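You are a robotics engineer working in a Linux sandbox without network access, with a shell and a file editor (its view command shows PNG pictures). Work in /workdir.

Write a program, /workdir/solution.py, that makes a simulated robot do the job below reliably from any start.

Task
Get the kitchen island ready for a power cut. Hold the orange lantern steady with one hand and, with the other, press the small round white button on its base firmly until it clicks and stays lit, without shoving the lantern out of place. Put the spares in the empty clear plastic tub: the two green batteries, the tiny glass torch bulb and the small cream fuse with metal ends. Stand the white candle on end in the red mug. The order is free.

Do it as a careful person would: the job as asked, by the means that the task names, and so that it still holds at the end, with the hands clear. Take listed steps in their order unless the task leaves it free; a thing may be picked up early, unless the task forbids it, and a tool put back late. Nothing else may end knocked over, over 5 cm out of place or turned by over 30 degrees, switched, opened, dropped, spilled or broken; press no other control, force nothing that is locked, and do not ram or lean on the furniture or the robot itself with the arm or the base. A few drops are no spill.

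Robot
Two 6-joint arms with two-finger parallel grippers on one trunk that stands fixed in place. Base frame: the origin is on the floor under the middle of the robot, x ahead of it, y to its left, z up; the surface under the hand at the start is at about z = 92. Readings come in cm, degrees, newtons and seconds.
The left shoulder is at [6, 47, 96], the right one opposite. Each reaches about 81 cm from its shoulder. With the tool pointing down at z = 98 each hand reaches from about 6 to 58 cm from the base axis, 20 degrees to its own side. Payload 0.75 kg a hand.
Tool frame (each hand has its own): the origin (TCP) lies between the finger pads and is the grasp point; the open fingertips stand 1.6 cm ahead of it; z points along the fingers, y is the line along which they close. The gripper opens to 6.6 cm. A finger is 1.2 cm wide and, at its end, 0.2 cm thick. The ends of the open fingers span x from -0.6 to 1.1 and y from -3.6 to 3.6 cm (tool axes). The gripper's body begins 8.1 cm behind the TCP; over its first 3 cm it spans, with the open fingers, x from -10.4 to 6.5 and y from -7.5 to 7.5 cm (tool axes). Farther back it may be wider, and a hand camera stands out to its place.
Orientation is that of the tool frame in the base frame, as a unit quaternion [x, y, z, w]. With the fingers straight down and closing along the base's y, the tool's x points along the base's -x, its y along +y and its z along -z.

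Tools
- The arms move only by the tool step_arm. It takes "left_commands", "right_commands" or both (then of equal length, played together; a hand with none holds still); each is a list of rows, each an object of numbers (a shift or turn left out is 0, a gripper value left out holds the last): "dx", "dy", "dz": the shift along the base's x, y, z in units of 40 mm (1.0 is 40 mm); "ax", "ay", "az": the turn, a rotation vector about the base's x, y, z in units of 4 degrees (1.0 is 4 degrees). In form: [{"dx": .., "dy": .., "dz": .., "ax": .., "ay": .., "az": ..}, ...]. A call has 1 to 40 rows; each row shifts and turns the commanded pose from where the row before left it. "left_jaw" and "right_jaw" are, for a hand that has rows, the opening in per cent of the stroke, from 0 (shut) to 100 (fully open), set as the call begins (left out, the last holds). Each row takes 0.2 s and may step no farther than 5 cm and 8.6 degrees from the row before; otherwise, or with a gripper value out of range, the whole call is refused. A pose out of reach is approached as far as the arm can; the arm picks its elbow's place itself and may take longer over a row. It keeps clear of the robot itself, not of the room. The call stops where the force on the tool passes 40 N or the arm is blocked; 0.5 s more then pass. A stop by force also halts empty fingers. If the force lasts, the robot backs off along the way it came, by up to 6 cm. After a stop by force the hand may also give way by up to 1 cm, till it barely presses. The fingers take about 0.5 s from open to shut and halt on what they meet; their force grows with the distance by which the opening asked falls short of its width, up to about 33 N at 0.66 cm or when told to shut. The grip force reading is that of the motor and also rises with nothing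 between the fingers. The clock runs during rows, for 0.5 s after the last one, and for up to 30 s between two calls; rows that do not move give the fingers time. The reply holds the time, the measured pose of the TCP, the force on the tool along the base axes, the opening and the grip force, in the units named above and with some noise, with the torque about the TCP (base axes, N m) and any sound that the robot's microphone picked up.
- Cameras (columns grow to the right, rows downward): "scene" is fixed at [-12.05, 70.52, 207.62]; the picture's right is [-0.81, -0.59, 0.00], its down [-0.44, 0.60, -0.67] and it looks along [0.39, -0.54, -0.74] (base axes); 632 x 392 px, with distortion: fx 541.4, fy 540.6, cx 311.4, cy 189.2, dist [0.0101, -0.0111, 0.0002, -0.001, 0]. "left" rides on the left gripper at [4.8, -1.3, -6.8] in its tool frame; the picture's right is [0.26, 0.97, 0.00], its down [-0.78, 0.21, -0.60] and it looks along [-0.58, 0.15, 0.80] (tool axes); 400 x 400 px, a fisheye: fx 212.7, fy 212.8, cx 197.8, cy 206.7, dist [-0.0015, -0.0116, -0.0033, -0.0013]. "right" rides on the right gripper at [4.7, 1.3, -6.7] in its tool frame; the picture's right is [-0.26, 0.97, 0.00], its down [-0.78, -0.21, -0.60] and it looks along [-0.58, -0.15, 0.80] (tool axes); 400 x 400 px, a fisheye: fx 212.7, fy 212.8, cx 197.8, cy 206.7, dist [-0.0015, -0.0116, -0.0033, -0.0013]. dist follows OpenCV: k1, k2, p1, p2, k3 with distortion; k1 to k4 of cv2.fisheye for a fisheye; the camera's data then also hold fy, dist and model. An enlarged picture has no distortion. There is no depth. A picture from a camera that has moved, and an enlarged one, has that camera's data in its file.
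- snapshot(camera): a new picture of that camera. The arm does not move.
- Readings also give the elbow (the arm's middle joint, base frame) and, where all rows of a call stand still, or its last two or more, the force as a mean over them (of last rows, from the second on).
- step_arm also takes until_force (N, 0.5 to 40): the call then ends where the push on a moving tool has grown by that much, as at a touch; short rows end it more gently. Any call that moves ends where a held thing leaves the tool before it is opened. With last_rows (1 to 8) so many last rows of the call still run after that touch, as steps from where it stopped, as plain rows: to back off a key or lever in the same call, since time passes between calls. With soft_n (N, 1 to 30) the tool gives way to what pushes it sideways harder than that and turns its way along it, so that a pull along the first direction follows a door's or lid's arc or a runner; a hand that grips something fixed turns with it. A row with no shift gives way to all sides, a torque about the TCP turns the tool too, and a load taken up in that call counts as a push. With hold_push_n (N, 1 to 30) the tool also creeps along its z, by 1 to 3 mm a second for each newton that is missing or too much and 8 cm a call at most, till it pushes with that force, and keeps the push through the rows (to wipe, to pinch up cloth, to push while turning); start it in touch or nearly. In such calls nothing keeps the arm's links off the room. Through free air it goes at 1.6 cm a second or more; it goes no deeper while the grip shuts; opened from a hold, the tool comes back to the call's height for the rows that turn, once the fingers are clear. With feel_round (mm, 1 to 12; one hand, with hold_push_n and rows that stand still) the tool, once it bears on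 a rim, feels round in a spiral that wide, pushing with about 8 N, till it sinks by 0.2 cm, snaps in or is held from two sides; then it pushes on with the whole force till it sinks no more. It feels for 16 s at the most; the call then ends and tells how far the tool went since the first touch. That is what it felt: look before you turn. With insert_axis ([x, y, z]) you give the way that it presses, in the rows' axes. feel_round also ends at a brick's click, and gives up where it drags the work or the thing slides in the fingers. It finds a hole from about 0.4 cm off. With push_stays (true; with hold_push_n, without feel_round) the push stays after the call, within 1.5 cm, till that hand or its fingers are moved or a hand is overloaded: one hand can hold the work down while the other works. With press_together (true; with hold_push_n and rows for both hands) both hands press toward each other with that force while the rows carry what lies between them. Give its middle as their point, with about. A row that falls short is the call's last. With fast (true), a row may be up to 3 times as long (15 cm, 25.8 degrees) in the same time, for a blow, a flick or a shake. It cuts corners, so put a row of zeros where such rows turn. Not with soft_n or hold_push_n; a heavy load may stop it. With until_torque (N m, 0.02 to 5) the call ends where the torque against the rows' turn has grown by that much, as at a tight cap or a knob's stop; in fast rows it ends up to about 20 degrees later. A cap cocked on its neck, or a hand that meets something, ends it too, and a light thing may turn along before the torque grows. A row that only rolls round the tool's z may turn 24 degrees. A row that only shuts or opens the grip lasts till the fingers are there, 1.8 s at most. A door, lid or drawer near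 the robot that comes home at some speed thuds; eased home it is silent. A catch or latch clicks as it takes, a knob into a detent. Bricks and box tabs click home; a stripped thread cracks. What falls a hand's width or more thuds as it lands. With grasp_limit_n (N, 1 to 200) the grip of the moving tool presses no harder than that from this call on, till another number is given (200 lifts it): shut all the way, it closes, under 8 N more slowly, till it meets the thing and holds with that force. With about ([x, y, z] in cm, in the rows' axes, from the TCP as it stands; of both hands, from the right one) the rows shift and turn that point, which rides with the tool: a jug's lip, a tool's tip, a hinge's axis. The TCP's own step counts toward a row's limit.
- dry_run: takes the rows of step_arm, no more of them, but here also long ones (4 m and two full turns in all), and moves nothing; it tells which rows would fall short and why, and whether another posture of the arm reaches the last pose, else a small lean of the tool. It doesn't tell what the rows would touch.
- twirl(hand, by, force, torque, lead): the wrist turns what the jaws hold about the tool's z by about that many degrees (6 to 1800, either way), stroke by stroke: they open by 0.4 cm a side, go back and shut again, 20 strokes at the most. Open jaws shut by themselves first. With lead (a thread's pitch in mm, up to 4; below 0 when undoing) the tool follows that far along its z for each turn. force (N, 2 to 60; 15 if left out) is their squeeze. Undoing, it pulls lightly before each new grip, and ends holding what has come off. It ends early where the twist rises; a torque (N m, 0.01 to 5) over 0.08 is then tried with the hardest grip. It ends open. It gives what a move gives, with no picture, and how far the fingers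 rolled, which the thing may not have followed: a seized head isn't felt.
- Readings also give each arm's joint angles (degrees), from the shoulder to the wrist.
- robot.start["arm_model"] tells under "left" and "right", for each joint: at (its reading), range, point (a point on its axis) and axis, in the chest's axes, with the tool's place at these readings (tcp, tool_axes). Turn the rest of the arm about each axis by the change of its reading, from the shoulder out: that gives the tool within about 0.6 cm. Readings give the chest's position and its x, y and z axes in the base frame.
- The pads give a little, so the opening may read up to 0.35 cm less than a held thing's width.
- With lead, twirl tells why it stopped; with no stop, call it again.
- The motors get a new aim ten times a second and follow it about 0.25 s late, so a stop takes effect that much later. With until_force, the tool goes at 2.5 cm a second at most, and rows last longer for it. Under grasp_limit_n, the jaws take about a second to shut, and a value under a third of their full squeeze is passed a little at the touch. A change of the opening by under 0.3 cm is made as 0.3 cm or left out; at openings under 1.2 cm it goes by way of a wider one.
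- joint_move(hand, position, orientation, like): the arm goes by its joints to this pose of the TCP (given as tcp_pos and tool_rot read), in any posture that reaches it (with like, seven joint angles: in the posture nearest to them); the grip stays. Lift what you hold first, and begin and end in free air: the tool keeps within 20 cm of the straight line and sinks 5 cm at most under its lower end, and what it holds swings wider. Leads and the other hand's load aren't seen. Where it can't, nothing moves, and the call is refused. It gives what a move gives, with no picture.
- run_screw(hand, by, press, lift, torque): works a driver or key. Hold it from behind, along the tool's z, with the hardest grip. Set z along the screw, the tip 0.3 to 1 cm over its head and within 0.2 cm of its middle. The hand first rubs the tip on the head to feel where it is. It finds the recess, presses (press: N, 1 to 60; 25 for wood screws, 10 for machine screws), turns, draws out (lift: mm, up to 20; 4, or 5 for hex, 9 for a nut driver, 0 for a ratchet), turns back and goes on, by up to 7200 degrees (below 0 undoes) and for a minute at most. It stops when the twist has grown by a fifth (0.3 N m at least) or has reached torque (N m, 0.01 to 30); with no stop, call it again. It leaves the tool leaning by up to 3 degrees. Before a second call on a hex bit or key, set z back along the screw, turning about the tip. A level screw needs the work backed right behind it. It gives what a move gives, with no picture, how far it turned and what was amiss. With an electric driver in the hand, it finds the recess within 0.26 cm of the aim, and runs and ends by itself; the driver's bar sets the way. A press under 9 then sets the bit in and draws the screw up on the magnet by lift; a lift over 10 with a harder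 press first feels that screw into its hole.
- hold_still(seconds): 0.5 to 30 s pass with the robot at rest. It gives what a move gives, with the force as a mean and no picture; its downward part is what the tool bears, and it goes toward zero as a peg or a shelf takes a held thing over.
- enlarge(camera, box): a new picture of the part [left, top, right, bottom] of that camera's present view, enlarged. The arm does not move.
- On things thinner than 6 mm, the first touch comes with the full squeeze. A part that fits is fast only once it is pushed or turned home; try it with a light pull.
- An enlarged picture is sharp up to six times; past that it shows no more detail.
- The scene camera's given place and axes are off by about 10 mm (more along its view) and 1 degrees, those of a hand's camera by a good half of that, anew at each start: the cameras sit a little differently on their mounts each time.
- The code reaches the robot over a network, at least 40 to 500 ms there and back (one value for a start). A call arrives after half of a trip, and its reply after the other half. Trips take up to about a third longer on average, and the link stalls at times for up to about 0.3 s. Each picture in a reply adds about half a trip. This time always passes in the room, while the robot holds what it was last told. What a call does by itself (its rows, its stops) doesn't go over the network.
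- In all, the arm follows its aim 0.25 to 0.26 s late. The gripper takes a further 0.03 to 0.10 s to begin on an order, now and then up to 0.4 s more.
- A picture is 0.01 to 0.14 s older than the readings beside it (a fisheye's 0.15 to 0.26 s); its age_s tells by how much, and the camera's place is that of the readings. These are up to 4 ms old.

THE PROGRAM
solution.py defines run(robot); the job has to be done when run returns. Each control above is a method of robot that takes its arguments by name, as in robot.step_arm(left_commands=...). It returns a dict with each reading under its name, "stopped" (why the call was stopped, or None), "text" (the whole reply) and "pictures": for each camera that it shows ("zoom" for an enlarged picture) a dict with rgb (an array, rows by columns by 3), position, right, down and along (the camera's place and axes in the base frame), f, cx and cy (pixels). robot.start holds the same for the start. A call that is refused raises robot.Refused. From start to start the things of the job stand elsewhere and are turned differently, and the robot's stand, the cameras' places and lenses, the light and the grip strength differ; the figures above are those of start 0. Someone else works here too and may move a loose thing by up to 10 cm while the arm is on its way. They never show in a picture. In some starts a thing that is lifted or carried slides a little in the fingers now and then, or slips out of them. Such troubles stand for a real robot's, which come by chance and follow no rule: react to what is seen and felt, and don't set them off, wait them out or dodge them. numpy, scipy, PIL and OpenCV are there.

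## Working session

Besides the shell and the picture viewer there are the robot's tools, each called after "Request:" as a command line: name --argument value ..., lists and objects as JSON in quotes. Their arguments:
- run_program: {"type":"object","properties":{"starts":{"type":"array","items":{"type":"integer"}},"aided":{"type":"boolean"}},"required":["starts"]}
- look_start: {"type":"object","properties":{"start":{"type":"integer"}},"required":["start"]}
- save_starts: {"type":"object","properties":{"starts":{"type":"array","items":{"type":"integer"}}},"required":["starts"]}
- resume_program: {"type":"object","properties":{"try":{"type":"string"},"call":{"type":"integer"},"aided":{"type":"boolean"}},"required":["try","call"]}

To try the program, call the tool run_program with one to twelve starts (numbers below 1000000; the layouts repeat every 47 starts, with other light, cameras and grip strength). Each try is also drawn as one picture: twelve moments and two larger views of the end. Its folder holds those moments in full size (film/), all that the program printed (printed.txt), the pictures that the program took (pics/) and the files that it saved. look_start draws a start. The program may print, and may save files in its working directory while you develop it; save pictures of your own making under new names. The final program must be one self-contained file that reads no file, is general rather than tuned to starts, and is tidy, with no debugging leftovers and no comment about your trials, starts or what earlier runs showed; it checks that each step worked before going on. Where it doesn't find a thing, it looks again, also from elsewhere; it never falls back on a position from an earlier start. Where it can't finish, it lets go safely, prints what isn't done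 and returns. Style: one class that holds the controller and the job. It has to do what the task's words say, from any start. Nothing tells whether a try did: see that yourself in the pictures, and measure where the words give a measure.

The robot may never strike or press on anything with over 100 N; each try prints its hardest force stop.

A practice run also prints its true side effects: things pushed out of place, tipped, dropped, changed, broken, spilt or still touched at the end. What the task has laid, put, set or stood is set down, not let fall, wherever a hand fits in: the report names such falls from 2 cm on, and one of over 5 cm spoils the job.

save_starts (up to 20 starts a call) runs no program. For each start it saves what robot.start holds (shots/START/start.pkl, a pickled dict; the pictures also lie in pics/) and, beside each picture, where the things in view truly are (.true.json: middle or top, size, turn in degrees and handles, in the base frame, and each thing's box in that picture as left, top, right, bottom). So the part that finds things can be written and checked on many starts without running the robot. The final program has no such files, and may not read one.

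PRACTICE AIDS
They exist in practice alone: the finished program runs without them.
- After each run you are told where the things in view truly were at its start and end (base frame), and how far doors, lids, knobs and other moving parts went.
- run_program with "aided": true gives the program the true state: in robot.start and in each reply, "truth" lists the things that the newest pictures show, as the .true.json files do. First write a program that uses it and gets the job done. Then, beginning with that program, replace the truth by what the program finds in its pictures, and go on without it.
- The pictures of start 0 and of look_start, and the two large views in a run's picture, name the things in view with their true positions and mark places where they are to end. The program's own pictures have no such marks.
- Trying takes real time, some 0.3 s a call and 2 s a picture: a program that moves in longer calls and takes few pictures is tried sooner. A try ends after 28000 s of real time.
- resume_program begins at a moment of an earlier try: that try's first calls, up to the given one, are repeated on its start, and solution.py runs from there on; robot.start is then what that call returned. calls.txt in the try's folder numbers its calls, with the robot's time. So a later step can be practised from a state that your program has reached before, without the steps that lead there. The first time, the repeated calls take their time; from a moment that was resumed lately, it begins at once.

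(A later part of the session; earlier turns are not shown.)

View /tmp/a.png

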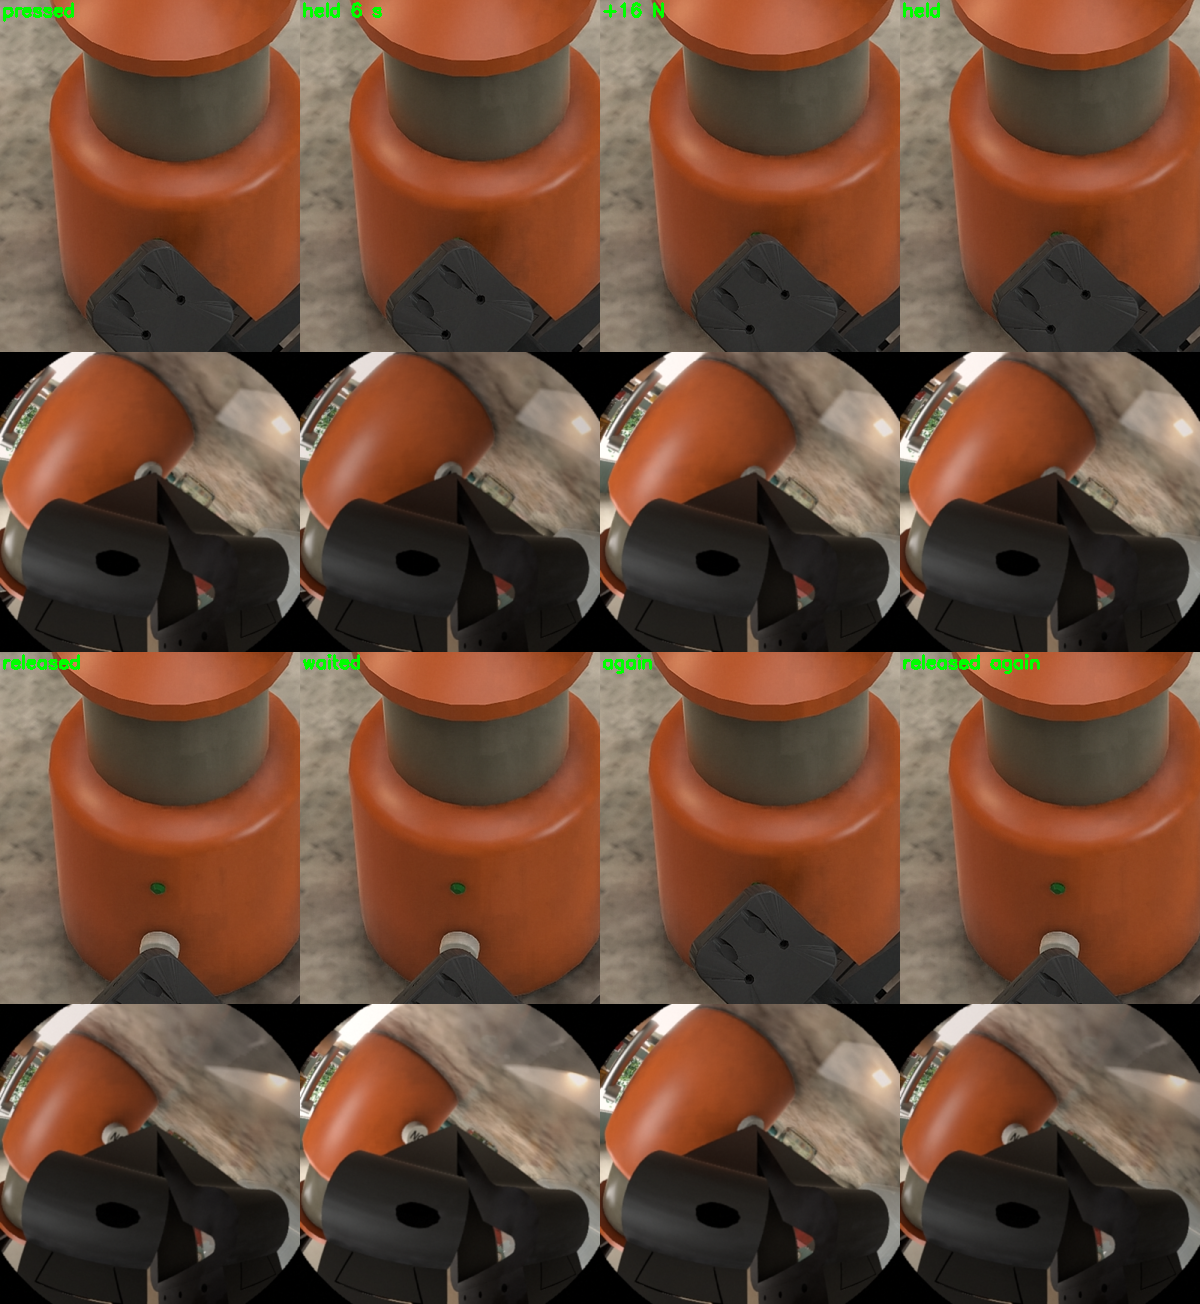

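```bash
cd /workdir; wc -l src/*.py; cat src/00_head.py src/10_geom.py src/20_views.py src/30_things.py
```

```text
   41 src/00_head.py
  245 src/10_geom.py
  255 src/20_views.py
  113 src/30_things.py
  200 src/35_find.py
  268 src/40_ctrl.py
  208 src/50_see.py
  106 src/60_track.py
  173 src/70_carry.py
  225 src/80_lantern.py
   36 src/90_main.py
    4 src/99_run.py
 1874 total
"""Gets the kitchen island ready for a power cut.

The scene camera's pictures are joined into a chart of the worktop's grain.
Each hand picture is matched to that chart, which tells where the hand truly
is. Things are found by fitting simple solids to their colours and edges, and
every move is planned against those solids.

Lengths are in cm, angles in degrees and forces in N, all in the base frame.
"""
from types import SimpleNamespace

import cv2
import numpy as np
from scipy.optimize import least_squares, minimize
from scipy.spatial.transform import Rotation

TOP = 92.0                              # height of the worktop
UP = np.array([0.0, 0.0, 1.0])
DOWN = np.diag([-1.0, 1.0, -1.0])       # the tool, pointing straight down
CELL = 0.12                             # size of a cell of the chart
CHART_LOW = np.array([20.0, -80.0])
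CHART_SHAPE = (600, 1320)
WORK_LOW, WORK_HIGH = np.array([28.0, -62.0]), np.array([74.0, 60.0])
FREE_DEPTH = 28.0                       # of the worktop's front strip, which holds only the job's things

STROKE = 6.6                            # full opening of a gripper
TIP = np.array([0.25, 0.0, 1.6])        # middle of the fingertips, tool frame
TIP_HALF_WIDTH = 0.5
JOINT_SPREAD = np.array([1.5, 1.0, 1.0, 4.0, 1.5, 2.0])    # likely errors of the joints' readings
STIFFNESS = np.array([6.0, 2.6, 7.0, 1.2, 0.9, 0.4])       # of the joints, N m a degree
POSE_SPREAD = np.array([0.2, 0.2, 0.2, 0.5, 0.5, 0.5])     # likely errors of the pose once those are known

BAR = 26.2                              # height of the lantern's handle
BUTTON = np.array([0.0, -6.6, 4.5])     # middle of the button's face, lantern frame
TUB_STRAIGHT, TUB_CORNER, TUB_HEIGHT = 3.7, 2.2, 7.0
TUB_FLOOR, MUG_FLOOR = 0.4, 0.6
RELIEF = 6.0                            # share of the lantern's weight that a hand takes up to move it


class Setback(Exception):
    """A step did not work and may be tried afresh."""


# ---------------------------------------------------------------- geometry

def unit(v):
    v = np.asarray(v, float)
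    return v / (np.linalg.norm(v, axis=-1, keepdims=True) + 1e-12)


def length(v):
    return np.sqrt(np.einsum("...i,...i", v, v))


def turn(vector):
    """The rotation matrix of a rotation vector."""
    return Rotation.from_rotvec(vector, degrees=True).as_matrix()


def turn_between(start, end):
    """The rotation vector that takes one orientation to another."""
    return Rotation.from_matrix(end @ np.swapaxes(start, -1, -2)).as_rotvec(degrees=True)


def about(axis, angle):
    """Rotation matrices about the x (0), y (1) or z (2) axis."""
    angle = np.radians(angle)
    i, j = (axis + 1) % 3, (axis + 2) % 3
    matrix = np.zeros(np.shape(angle) + (3, 3))
    matrix[..., axis, axis] = 1
    matrix[..., i, i] = matrix[..., j, j] = np.cos(angle)
    matrix[..., j, i] = np.sin(angle)
    matrix[..., i, j] = -np.sin(angle)
    return matrix


def heading(angle):
    return about(2, angle)[..., 0]


def bearing(v):
    return np.degrees(np.arctan2(v[..., 1], v[..., 0]))


def wrap(angle):
    return (angle + 180) % 360 - 180


def frame(z, y):
    """Tool orientations that point along z and close as nearly as may be along y."""
    z = unit(z)
    x = unit(np.cross(y, z))
    return np.stack(np.broadcast_arrays(x, np.cross(z, x), z), axis=-1)


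def at_height(point, height):
    return np.array([point[0], point[1], TOP + height])


def among(options, index):
    """Some or one of a set of options, whose properties are arrays."""
    return SimpleNamespace(**{name: values[index] for name, values in vars(options).items()})


def cheapest(plans):
    """The cheapest of some plans, or None if none is possible."""
    return min((plan for plan in plans if plan and np.isfinite(plan.cost)), key=lambda plan: plan.cost, default=None)


def ring(centre, axis, radius, count=24):
    a = unit(np.cross(axis, UP if abs(unit(axis)[2]) < 0.9 else [1.0, 0, 0]))
    b = np.cross(unit(axis), a)
    angle = np.linspace(0, 2 * np.pi, count, endpoint=False)[:, None]
    return centre + radius * (a * np.cos(angle) + b * np.sin(angle))


# -------------------------------------------------------------- kinematics

def make_arm(name, start):
    """An arm's dimensions and state. Mirrored joints are given a common sense."""
    model = start["arm_model"][name]
    joints = [i for i, (low, high) in enumerate(model["range"]) if high > low]
    points, axes = np.array(model["point"])[joints], np.array(model["axis"])[joints]
    shoulder, elbow, wrist, tcp = points[1], points[2], points[4], np.array(model["tcp"])
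    sense = np.ones(6)
    sense[[0, 3, 5]] = np.sign([axes[0] @ UP, axes[3] @ (wrist - elbow), axes[5] @ (tcp - wrist)])
    q = np.array(model["at"])[joints] * sense
    lean = np.degrees(np.arctan2((elbow - shoulder) @ heading(q[0]), (elbow - shoulder)[2]))
    limits = np.sort(np.array(model["range"])[joints] * sense[:, None], axis=1)
    return SimpleNamespace(
        name=name, joints=joints, sense=sense, low=limits[:, 0], high=limits[:, 1],
        shoulder=shoulder + start["chest position"], crook=lean - q[1],
        links=length([elbow - shoulder, wrist - elbow, tcp - wrist]),
        way=np.ones(6), friction=np.full(6, 0.8), aim=None, burden=np.zeros(3),
        offsets=np.zeros(6), slip=np.zeros(6), fixes=[], lens=None, lens_axes=None, lens_error=np.zeros(3),
        opening=STROKE, held=None, way_out=None)


def chain(arm, q):
    """Elbow, wrist and TCP positions, and the forearm's and the tool's orientations."""
    q = np.asarray(q, float)
    swing = about(2, q[..., 0])
    elbow = arm.shoulder + arm.links[0] * (swing @ about(1, q[..., 1] + arm.crook))[..., 2]
    forearm = swing @ about(1, q[..., 1] + q[..., 2]) @ about(2, q[..., 3])
    wrist = elbow + arm.links[1] * forearm[..., 2]
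    tool = forearm @ about(1, q[..., 4]) @ about(2, q[..., 5])
    return elbow, wrist, wrist + arm.links[2] * tool[..., 2], forearm, tool


def forward(arm, q):
    _, _, tcp, _, tool = chain(arm, q)
    return tcp, tool


def inverse(arm, tcp, tool, branch):
    """Joint angles for tool poses; branch is the sign of the wrist's bend."""
    upper, lower, hand = arm.links
    reach = tcp - hand * tool[..., 2] - arm.shoulder
    span = length(reach)
    bend = np.arccos(np.clip((span ** 2 - upper ** 2 - lower ** 2) / (2 * upper * lower), -1, 1))
    lean = np.arccos(reach[..., 2] / span) - np.arctan2(lower * np.sin(bend), upper + lower * np.cos(bend))
    swing, lean, bend = bearing(reach), np.degrees(lean), np.degrees(bend)
    rest = np.swapaxes(about(2, swing) @ about(1, lean + bend), -1, -2) @ tool
    roll = np.arctan2(branch * rest[..., 1, 2], branch * rest[..., 0, 2])
    pitch = branch * np.arccos(np.clip(rest[..., 2, 2], -1, 1))
    spin = np.arctan2(branch * rest[..., 2, 1], -branch * rest[..., 2, 0])
    return np.stack([swing, lean - arm.crook, bend + arm.crook, *np.degrees([roll, pitch, spin])], axis=-1)


def comfort(arm, q):
    """Degrees to the nearest joint limit or singular posture; negative if there is none to spare."""
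    motor = q - arm.offsets
    limits = np.minimum(motor - arm.low - 4, arm.high - 4 - motor).min(axis=-1)
    elbow = np.minimum(q[..., 2] - arm.crook - 27, 150 - q[..., 2])
    return np.minimum(limits, np.minimum(elbow, np.abs(q[..., 4]) - 11))


def effort(start, end):
    """A small cost for going from one posture to another, most for bending the wrist the other way."""
    return np.abs(end - start) @ [1, 1, 1, 1, 1, 0.6] / 100 + (start[..., 4] * end[..., 4] < 0)


def joint_torques(arm, q, force):
    """The torques (N m) with which the fingertips exert a force."""
    elbow, wrist, tcp, forearm, tool = chain(arm, q)
    across = about(2, q[0])[:, 1]
    axes = np.array([UP, across, across, forearm[:, 2], forearm[:, 1], tool[:, 2]])
    levers = tcp + tool @ TIP - np.array([arm.shoulder, arm.shoulder, elbow, wrist, wrist, wrist])
    return np.cross(axes, levers) @ force / 100


def trail(arm, q, way):
    """How far the aim has to lead each joint that moves forward (way 1) or backward (-1)."""
    reach = length((chain(arm, q)[1] - arm.shoulder)[:2])
    return way * arm.friction * [0.2, 0.14 + 0.018 * reach, 0.45, 0.3, 0.3, 0.3] - [0, 0.3 + 0.018 * reach, 0.3, 0, 0.1, 0]


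# -------------------------------------------------------------- collisions

def hand_spheres(arm, opening):
    """Spheres (x, y, z, radius) in the tool frame that cover the hand."""
    side = 1 if arm.shoulder[1] < 0 else -1
    spheres = [(0, 0, -20, 4.0), (0, 0, -15.5, 3.8), (-1, 0, -11.5, 3.3), (-5, 0, -11.3, 2.2),
               (-8.2, 0, -11, 3.2), (5.2, 1.45 * side, -7.6, 1.4), (3.3, 1.45 * side, -8.1, 0.8)]
    spheres += [(x, y, -8.5, 1.45) for x in (-1.2, 1.2) for y in np.linspace(-6.4, 6.4, 7)]
    for back, radius in ((0.15, 0.15), (0.7, 0.26), (1.4, 0.4), (2.3, 0.58), (3.5, 0.82), (5.0, 1.12), (7.0, 1.3)):
        spread = min(TIP_HALF_WIDTH + 0.35 * back, 2.8) - radius
        middle = TIP[0] * max(0.0, 1 - back / 7)
        spheres += [(middle + x, sign * (opening / 2 + radius), TIP[2] - back, radius)
                    for x in (-spread, 0, spread) for sign in (-1, 1)]
    return np.array(spheres, float)


def arm_spheres(arm, q, opening, load=None):
    """Centres and radii of the spheres that cover an arm, its hand and the load, given as spheres in the tool frame."""
    elbow, wrist, tcp, _, tool = chain(arm, q)
    local = hand_spheres(arm, opening)
    if load is not None:
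        local = np.vstack([local, load])
    hand = tcp[..., None, :] + local[:, :3] @ np.swapaxes(tool, -1, -2)
    links = [arm.shoulder + (elbow - arm.shoulder) * t for t in (0.6, 0.8, 1.0)]
    links += [elbow + (wrist - elbow) * t for t in (0.17, 0.33, 0.5, 0.67, 0.83)]
    centres = np.concatenate([np.stack(links, axis=-2), hand], axis=-2)
    return centres, np.r_[np.full(len(links), 3.8), local[:, 3]]


def box_distance(a, b):
    """Signed distance from a rectangle, given how far a point lies beyond each pair of sides."""
    return np.hypot(np.maximum(a, 0), np.maximum(b, 0)) + np.minimum(np.maximum(a, b), 0)


def cylinder(start, end, radius):
    """A cylinder with flat ends, as a distance function."""
    axis, middle, half = unit(end - start), (start + end) / 2, length(end - start) / 2

    def distance(p):
        along = (p - middle) @ axis
        return box_distance(length(p - middle - along[..., None] * axis) - radius, np.abs(along) - half)
    return distance


def rod(start, end, radius):
    """A rod with round ends, as a distance function."""
    def distance(p):
        along = np.clip(np.sum((p - start) * (end - start), axis=-1) / (length(end - start) ** 2 + 1e-9), 0, 1)
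        return length(p - start - along[..., None] * (end - start)) - radius
    return distance


MAST = rod(np.array([-3.0, 0, TOP]), np.array([-3.0, 0, 200]), 9.0)


def worktop(p):
    return p[..., 2] - TOP


def eased(solid, point):
    """A solid that gives way round a point where the fingertips are meant to come close."""
    return lambda p: solid(p) + 1.5 * np.exp(-(length(p - point) / 3) ** 4)


def clearance(centres, radii, solids):
    """The least gap between sets of spheres and any of the solids."""
    gap = np.full(centres.shape[:-2], 8.0)
    for solid in solids:
        if centres.size and solid(centres[..., ::9, :]).min() < 22:
            gap = np.minimum(gap, (solid(centres) - radii).min(axis=-1))
    return gap


def arm_solids(arm, q):
    """An arm at rest, as solids for the other one to avoid."""
    elbow, wrist, tcp, _, tool = chain(arm, q)
    half = arm.opening / 2 + 1
    rods = [((0, 0, -20), (0, 0, -11.5), 4.0), ((-3, 0, -11), (-8.2, 0, -11), 3.2),
            ((0, -6, -8.5), (0, 6, -8.5), 2.7), ((0, 0, -8), (5.2, 0, -7.6), 2.9),
            ((0, -half, -4.5), (0, half, -4.5), 3.0), ((0, -half, 0.3), (0, half, 0.3), 1.4)]
    return ([rod(arm.shoulder, elbow, 4.5), rod(elbow, wrist, 4.0)]
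            + [rod(tcp + tool @ start, tcp + tool @ end, radius) for start, end, radius in rods])


def own_gap(arm, q, centres, radii):
    """The gap between a hand, with its load, and the links of its own arm."""
    elbow, wrist = (point[..., None, :] for point in chain(arm, q)[:2])
    links = [rod(elbow, wrist, 2.8), rod(arm.shoulder, elbow, 4.0), rod(arm.shoulder - 12 * UP, arm.shoulder, 9.0)]
    return clearance(centres[..., 11:, :], radii[11:], links)


# ------------------------------------------------------- cameras and chart

def make_view(picture):
    """A picture with its camera; seen marks the pixels that show the room."""
    rgb = picture["rgb"]
    return SimpleNamespace(
        rgb=rgb, seen=np.ones(rgb.shape[:2], np.uint8), cues={}, white=None,
        position=np.array(picture["position"], float),
        axes=Rotation.from_matrix(np.stack([picture[a] for a in ("right", "down", "along")], 1)).as_matrix(),
        focal=np.array([picture["f"], picture.get("fy", picture["f"])]),
        centre=np.array([picture["cx"], picture["cy"]]),
        model=picture.get("model"), dist=picture.get("dist"))


def moved(view, change):
    """The view with its camera shifted and turned."""
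    return SimpleNamespace(**{**vars(view), "position": view.position + change[:3],
                              "axes": turn(change[3:]) @ view.axes})


def project(view, points):
    x, y, z = np.moveaxis((points - view.position) @ view.axes, -1, 0)
    k = view.dist
    if view.model == "fisheye":
        off = np.hypot(x, y) + 1e-9
        angle = np.minimum(np.arctan2(off, z), 1.5)
        a2 = angle ** 2
        scale = angle * (1 + a2 * (k[0] + a2 * (k[1] + a2 * (k[2] + a2 * k[3])))) / off
        x, y = x * scale, y * scale
    else:
        x, y = x / np.maximum(z, 0.1), y / np.maximum(z, 0.1)
        if view.model == "radial":
            r2 = np.minimum(x * x + y * y, 2)
            scale = 1 + r2 * (k[0] + r2 * (k[1] + r2 * k[4]))
            x, y = (x * scale + 2 * k[2] * x * y + k[3] * (r2 + 2 * x * x),
                    y * scale + k[2] * (r2 + 2 * y * y) + 2 * k[3] * x * y)
    return view.centre + view.focal * np.stack([x, y], axis=-1)


def sample(image, pixels):
    """An image's values at some pixels; zero outside it."""
    count = pixels.size // 2
    grid = np.resize(np.clip(pixels, -9, 9999).astype(np.float32), (count // 256 + 1, 256, 2))
    values = cv2.remap(image.astype(np.float32, copy=False), grid, None, cv2.INTER_LINEAR)
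    return values.reshape((-1,) + image.shape[2:])[:count].reshape(pixels.shape[:-1] + image.shape[2:])


def blur(image, sigma):
    return cv2.GaussianBlur(image.astype(np.float32, copy=False), (0, 0), sigma)


def masked_blur(image, mask, sigma):
    return blur(image * mask, sigma) / (blur(mask, sigma) + 1e-3)
< truncated lines 356-386 >
...a view shows well, its points, pixels and valid cells."""
    coarse = plane_grid(CHART_LOW, np.array(CHART_SHAPE) // 12, cell=12 * CELL)

    def shown(points):
        pixels, ray = project(view, points), points - view.position
        return pixels, (sample(view.seen, pixels) > 0.99) & (length(ray[..., :2]) < -slope * ray[..., 2])

    cells = 12 * np.argwhere(shown(coarse)[1])
    if len(cells) < 8:
        return None
    low, high = np.maximum(cells.min(0) - 12, 0), np.minimum(cells.max(0) + 12, CHART_SHAPE)
    points = plane_grid(CHART_LOW + CELL * low, high - low)
    return (slice(low[0], high[0]), slice(low[1], high[1])), points, *shown(points)


def worktop_colour(view):
    """The colour of the worktop in a view: the commonest bright, greyish one on its plane."""
    points = plane_grid(WORK_LOW, (WORK_HIGH - WORK_LOW).astype(int) * 2, cell=0.5)
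    pixels = project(view, points)
    colours = sample(view.rgb, pixels)[sample(view.seen, pixels) > 0.99]
    if len(colours) < 200:
        colours = view.rgb[view.seen > 0].astype(float)
    level = colours.mean(1)
    grey = np.ptp(colours, axis=1) < 0.33 * level + 1
    if grey.sum() < 50:
        return np.full(3, 170.0)
    return np.median(colours[grey & (level > 0.72 * np.percentile(level[grey], 85))], axis=0)


def tones(view):
    """Per pixel and relative to the worktop: log brightness, log red/green and log green/blue."""
    if "tones" not in view.cues:
        logs = np.log((view.rgb + np.float32(6)) / (view.white + 6).astype(np.float32))
        view.cues["tones"] = np.stack([np.log(np.exp(logs).mean(2)), logs[..., 0] - logs[..., 1],
                                       logs[..., 1] - logs[..., 2]], axis=-1)
    return view.cues["tones"]


def grain(view):
    """The worktop's grain as seen from above: window, points, pixels, pattern and valid cells."""
    found = footprint(view)
    if found is None:
        return None
    window, points, pixels, valid = found
    tone = sample(tones(view), pixels)
    soft = blur(tone, 1.5)
    valid = grow(valid & (soft[..., 0] > -0.85) & (length(soft[..., 1:]) < 0.17), -2).astype(np.float32)
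    detail = masked_blur(tone[..., 0], valid, 1.2) - masked_blur(tone[..., 0], valid, 5)
    strength = np.sqrt(masked_blur(detail ** 2, valid, 12) + 5e-5)
    return window, points, pixels, np.clip(detail / strength, -2, 2) * valid, valid


def match_grain(chart, view, search, half):
    """Finds patches of a view in the chart. Gives where they seem to lie, where they do, and their number."""
    found = grain(view)
    if found is None:
        return np.zeros((0, 3)), np.zeros((0, 3)), 0
    window, points, _, pattern, valid = found
    padded = cv2.copyMakeBorder(chart, *[search + half] * 4, cv2.BORDER_CONSTANT, value=0)
    usable = cv2.blur(valid * (chart[window] != 0), (2 * half,) * 2, borderType=cv2.BORDER_CONSTANT) > 0.65
    usable[:half], usable[-half:], usable[:, :half], usable[:, -half:] = False, False, False, False
    stride = int(np.clip(np.sqrt(usable.sum() / 220), half // 2, 40))
    tried = stride * np.argwhere(usable[::stride, ::stride])
    seems, lies = [], []
    for i, j in tried:
        patch = pattern[i - half:i + half, j - half:j + half]
        row, col, size = i + window[0].start, j + window[1].start, 2 * (search + half)
        fit = cv2.matchTemplate(padded[row:row + size, col:col + size], patch, cv2.TM_CCORR)
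        a, b = np.unravel_index(fit.argmax(), fit.shape)
        if 0 < min(a, b) and max(a, b) < 2 * search and fit[a, b] > 0.3 * np.sum(patch ** 2):
            fine = [(low - high) / (2 * (low - 2 * peak + high) - 1e-9)
                    for low, peak, high in (fit[a - 1:a + 2, b], fit[a, b - 1:b + 2])]
            seems.append(points[i, j])
            lies.append(points[i, j] + CELL * np.array([a - search + fine[0], b - search + fine[1], 0]))
    return np.array(seems), np.array(lies), len(tried)


def register(chart, view, doubt):
    """Corrects a hand camera's pose by the chart, or gives None if the match is poor.

    doubt is how many times the usual error the pose may be off.
    """
    change, spread = np.zeros(6), doubt * np.array([0.5, 0.5, 0.5, 1.0, 1.0, 1.0])
    for search, half, tolerance in ((int(20 * doubt), 18, 0.2 + 0.1 * doubt), (9, 13, 0.2), (4, 13, 0.15)):
        guess = moved(view, change)
        seems, lies, tried = match_grain(chart, guess, search, half)
        if len(seems) < 10:
            return None
        agree = cv2.findHomography(seems[:, :2], lies[:, :2], cv2.RANSAC, tolerance, maxIters=6000)[1].ravel() > 0
        if agree.sum() < 10:
            return None
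        points, pixels = lies[agree], project(guess, seems[agree])
        change = least_squares(lambda c: np.r_[(project(moved(view, c), points) - pixels).ravel() / 1.5, c / spread],
                               change, loss="soft_l1", f_scale=0.5).x
    fixed = moved(view, change)
    misfit = np.median(length(project(fixed, points) - pixels))
    if len(points) < max(14, 0.45 * tried) or misfit > 1.5 or np.abs(change / spread).max() > 5:
        return None
    fixed.points, fixed.pixels = points, pixels
    return fixed


def finger_corners(opening):
    """The corners of both fingertips that face the hand camera, in the tool frame."""
    return np.array([TIP + [TIP_HALF_WIDTH, side * (opening / 2 + 0.1), 0] for side in (-1, 1)])


def camera_offset(views, opening):
    """How far a hand camera sits from its given place, judged by where it sees the open fingertips.

    The views are given in the tool frame. Only the fingers are dark in all of them.
    """
    level = np.max([tones(view)[..., 0] for view in views], axis=0)
    level = cv2.resize(np.exp(np.minimum(level, 0)), None, fx=4, fy=4, interpolation=cv2.INTER_CUBIC)
    view, corners, found = views[0], finger_corners(opening), []
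    blobs = cv2.connectedComponents(grow(grow(level < 0.55, -3), 3))[1]
    for side, corner in zip((-1, 1), corners):
        expected = project(view, corner)
        edges = unit(project(view, corner + np.array([[-1, 0, 0], [0.36, 0.43 * side, -1]])) - expected)
        rows, cols = np.nonzero(blobs)
        pixels = (np.stack([cols, rows], 1) - 1.5) / 4
        labels = blobs[rows, cols]
        body = length(pixels - project(view, corner + [0, 0.9 * side, -2.5])) < 45
        if not body.any():
            return None
        pixels = pixels[(labels == np.bincount(labels[body]).argmax()) & (length(pixels - expected) < 60)]
        if not len(pixels):
            return None
        ahead = pixels @ -unit(edges.sum(0))
        found.append(pixels[ahead > ahead.max() - 0.3].mean(0))
    fit = least_squares(lambda shift: (project(view, corners - shift) - found).ravel(), np.zeros(3))
    return fit.x if np.abs(fit.fun).max() < 2.5 and length(fit.x) < 2.2 else None


def front_edge(chart):
    """The x of the worktop's edge that faces the robot."""
    covered = (chart != 0).mean(axis=1)
    fullest = np.argmax(np.convolve(covered, np.ones(41), "same"))
    return CHART_LOW[0] + CELL * np.flatnonzero(np.r_[True, covered[:fullest] < 0.55 * covered[fullest]])[-1]


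def spaced(low, high, size):
    """Where to begin pieces of a size so that they cover a range and overlap a little."""
    count = max(1, int(np.ceil((high - low - 0.06 * size) / (0.94 * size))))
    return np.linspace(low, high - size, count) if count > 1 else [(low + high - size) / 2]


def mosaic(tiles, whole):
    """Joins enlargements of one camera, evening out their exposure by its whole picture."""
    focal = tiles[0].focal
    corners = np.array([(corner - tile.centre) / tile.focal * focal for tile in tiles
                        for corner in (np.zeros(2), np.array(tile.rgb.shape[1::-1]))])
    centre, size = -corners.min(0), tuple(np.ptp(corners, axis=0).astype(int).tolist())
    total, weight = np.zeros(size[::-1] + (3,), np.float32), np.zeros(size[::-1], np.float32)
    for tile in tiles:
        rows, cols = tile.rgb.shape[:2]
        pixels = np.stack(np.meshgrid(np.arange(8, cols, 8), np.arange(8, rows, 8)), axis=-1).astype(float)
        rays = np.dstack([(pixels - tile.centre) / tile.focal, np.ones(pixels.shape[:2])]) @ tile.axes.T
        own, wanted = sample(blur(tile.rgb, 2), pixels), sample(whole.rgb, project(whole, tile.position + 100 * rays))
        usable = (own.min(2) > 40) & (own.max(2) < 245) & (wanted.min(2) > 40)
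        gain = np.median(wanted[usable] / own[usable], axis=0) if usable.sum() > 20 else np.ones(3)
        scale = focal / tile.focal
        warp = np.c_[np.diag(scale), centre - scale * tile.centre]
        inside = np.minimum.outer(np.minimum(np.arange(rows), np.arange(rows)[::-1]),
                                  np.minimum(np.arange(cols), np.arange(cols)[::-1]))
        share = cv2.warpAffine(np.clip(inside - 2, 0, 20).astype(np.float32), warp, size)
        total += share[..., None] * cv2.warpAffine((tile.rgb * gain).astype(np.float32), warp, size, flags=cv2.INTER_CUBIC)
        weight += share
    return SimpleNamespace(**{**vars(tiles[0]), "centre": centre, "seen": (weight > 0).astype(np.uint8),
                              "rgb": np.clip(total / np.maximum(weight, 1e-6)[..., None], 0, None)})


# ------------------------------------------------------------------ things

# Each kind of thing as cylinders (from, to, radius) in its own frame, whose origin is on the worktop.
SHAPES = {
    "lantern": [((0, 0, 0), (0, 0, 11.2), 6.0), ((0, 0, 19.4), (0, 0, 20.6), 5.4), ((0, 0, 11), (0, 0, 21.3), 4.4),
                ((0, 0, 21), (0, 0, 22.1), 2.2), ((-4.6, 0, BAR), (4.6, 0, BAR), 0.55),
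                ((-4.1, 0, 21), (-4.1, 0, BAR), 0.55), ((4.1, 0, 21), (4.1, 0, BAR), 0.55),
                ((7, 0, 2), (7, 0, 8.5), 0.9), ((7.4, 0, 2.6), (10.9, 0, 2.6), 1.05)],
    "mug": [((0, 0, 0), (0, 0, 9), 3.9), ((5.6, 0, 1.5), (5.6, 0, 8.2), 2.2)],
    "tub": [((0, 0, 0), (0, 0, TUB_HEIGHT), TUB_STRAIGHT + TUB_CORNER)],
    "battery": [((0, 0, 0), (0, 0, 6), 1.7)],
    "lying battery": [((-3, 0, 1.7), (3, 0, 1.7), 1.7)],
    "fuse": [((-2.5, 0, 0.7), (2.5, 0, 0.7), 0.7)],
    "bulb": [((-1.4, 0, 0.6), (1.4, 0, 0.6), 0.6)],
    "candle": [((-8, 0, 1.05), (8, 0, 1.05), 1.05)],
    "standing candle": [((0, 0, 0), (0, 0, 17.5), 1.5)],
}

# How each kind is gripped: its width, the opening on the way to it and the force.
GRIPS = {"lantern": (1.0, 3.8, 200), "battery": (3.4, 5.6, 200), "lying battery": (3.4, 5.2, 200),
         "fuse": (1.4, 3.0, 20), "bulb": (1.1, 2.7, 7), "candle": (2.1, 3.6, 200)}


def make_thing(kind, centre, yaw=0.0, score=0.0):
    """A thing is home once it is where the job wants it. Its credit is how many poor close views are overlooked."""
    return SimpleNamespace(kind=kind, centre=np.array(centre, float), yaw=float(yaw), score=score, home=False, credit=0)


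def on(thing, points):
    """Points of a thing's own frame, in the base frame."""
    return thing.centre + np.asarray(points, float) @ about(2, thing.yaw).T


def tub_walls(tub):
    def distance(p):
        x, y, z = np.moveaxis((p - tub.centre) @ about(2, tub.yaw), -1, 0)
        side = box_distance(np.abs(x) - TUB_STRAIGHT, np.abs(y) - TUB_STRAIGHT) - TUB_CORNER + 0.05 * (TUB_HEIGHT - z)
        return box_distance(np.abs(side) - 0.15, z - TUB_HEIGHT)
    return distance


def thing_solids(thing):
    if thing.kind == "tub":
        return [tub_walls(thing)]
    return [cylinder(*on(thing, [start, end]), radius) for start, end, radius in SHAPES[thing.kind]]


def thing_spheres(kind):
    """Centres, in its own frame, and radii of spheres that fill a kind of thing."""
    centres, radii = [], []
    for start, end, radius in SHAPES[kind]:
        start, end = np.array([start, end], float)
        inset = unit(end - start) * min(0.6 * radius, length(end - start) / 2)
        count = int(length(end - start) / radius / 1.5) + 1 + (length(end - start) > 2 * radius)
        centres += list(np.linspace(start + inset, end - inset, count))
        radii += [radius] * count
    return np.array(centres), np.array(radii)


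def room_for(kind, origins, facings, solids):
    """The gap that a kind of thing leaves to some solids at each of some poses."""
    centres, radii = thing_spheres(kind)
    return clearance(origins[..., None, :] + centres @ np.swapaxes(facings, -1, -2), radii, solids)


def back_of_worktop(edge):
    """Where glasses and dishes stand, and the tall machines behind them, as one solid."""
    def distance(p):
        depth, height = p[..., 0] - edge, p[..., 2] - TOP
        return np.minimum(box_distance(FREE_DEPTH - depth, height - 10), box_distance(FREE_DEPTH + 14 - depth, height - 45))
    return distance


def grasps(kind, random, count):
    """Random grasps in a thing's own frame: the TCPs, the tool's orientations and what each costs."""
    def drawn(limit):
        return random.uniform(-limit, limit, count)

    tools = DOWN @ about(2, 180 * random.integers(0, 2, count))
    if kind == "battery":
        tools = about(2, drawn(180)) @ about(1, drawn(55)) @ tools
        points, depths, costs = np.array([0, 0, 4.6]), np.full(count, 1.1), 1.5 * np.abs(tools[:, 2, 0])
    elif kind == "lantern":
        tools = about(0, drawn(100)) @ about(1, drawn(75)) @ tools
        over_weight = 0.8 - 0.85 * tools[:, 0, 2]       # the crank's side is heavier, and the pads bear near their tips
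        points = np.c_[over_weight, np.zeros(count), np.full(count, BAR)]
        depths, costs = np.full(count, 1.3), 1.5 * np.abs(tools[:, 2, 1])
    else:
        radius, opening = SHAPES[kind][0][2], GRIPS[kind][1]
        tools = about(0, drawn(22) * np.abs(drawn(1))) @ about(1, drawn(50)) @ tools
        points = np.c_[(kind == "candle") * (4.5 + drawn(1.2)), np.zeros(count), np.full(count, radius)]
        spare = radius - 0.1 - (opening / 2 + 0.2) * np.abs(tools[:, 2, 1])
        depths = np.minimum((spare - TIP_HALF_WIDTH * np.abs(tools[:, 2, 0])) / -tools[:, 2, 2], 1.2)
        costs = np.where(spare > 0.1, 6 * np.abs(tools[:, 2, 1]) + np.abs(tools[:, 2, 0]), np.inf)
    return points + depths[:, None] * tools[..., 2] - tools @ TIP, tools, costs


def presses(lantern, random, count):
    """Random poses of a shut hand with its tip on the button: the TCPs, the orientations and what each costs."""
    inward = heading(lantern.yaw + 90)
    tools = frame(inward + random.normal(0, 0.7, (count, 3)), random.normal(size=(count, 3)))
    push = inward @ tools
    tip_first = (push[:, 2] > 0.15 + np.abs(push[:, :2]) @ [0.36, 0.43]) & (tools[:, 2, 2] < 0)
    costs = 5 * (1 - push[:, 2]) + 6 * np.maximum(-push[:, 0], 0)
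    return on(lantern, BUTTON) - touch_points(tools, inward), tools, np.where(tip_first, costs, np.inf)


def touch_points(tools, way):
    """From the TCP to where a shut hand first touches what it moves toward."""
    leading = TIP + [TIP_HALF_WIDTH, 0.15, 0] * np.clip(2 * way @ tools, -1, 1)
    return np.einsum("...ij,...j", tools, leading)
```

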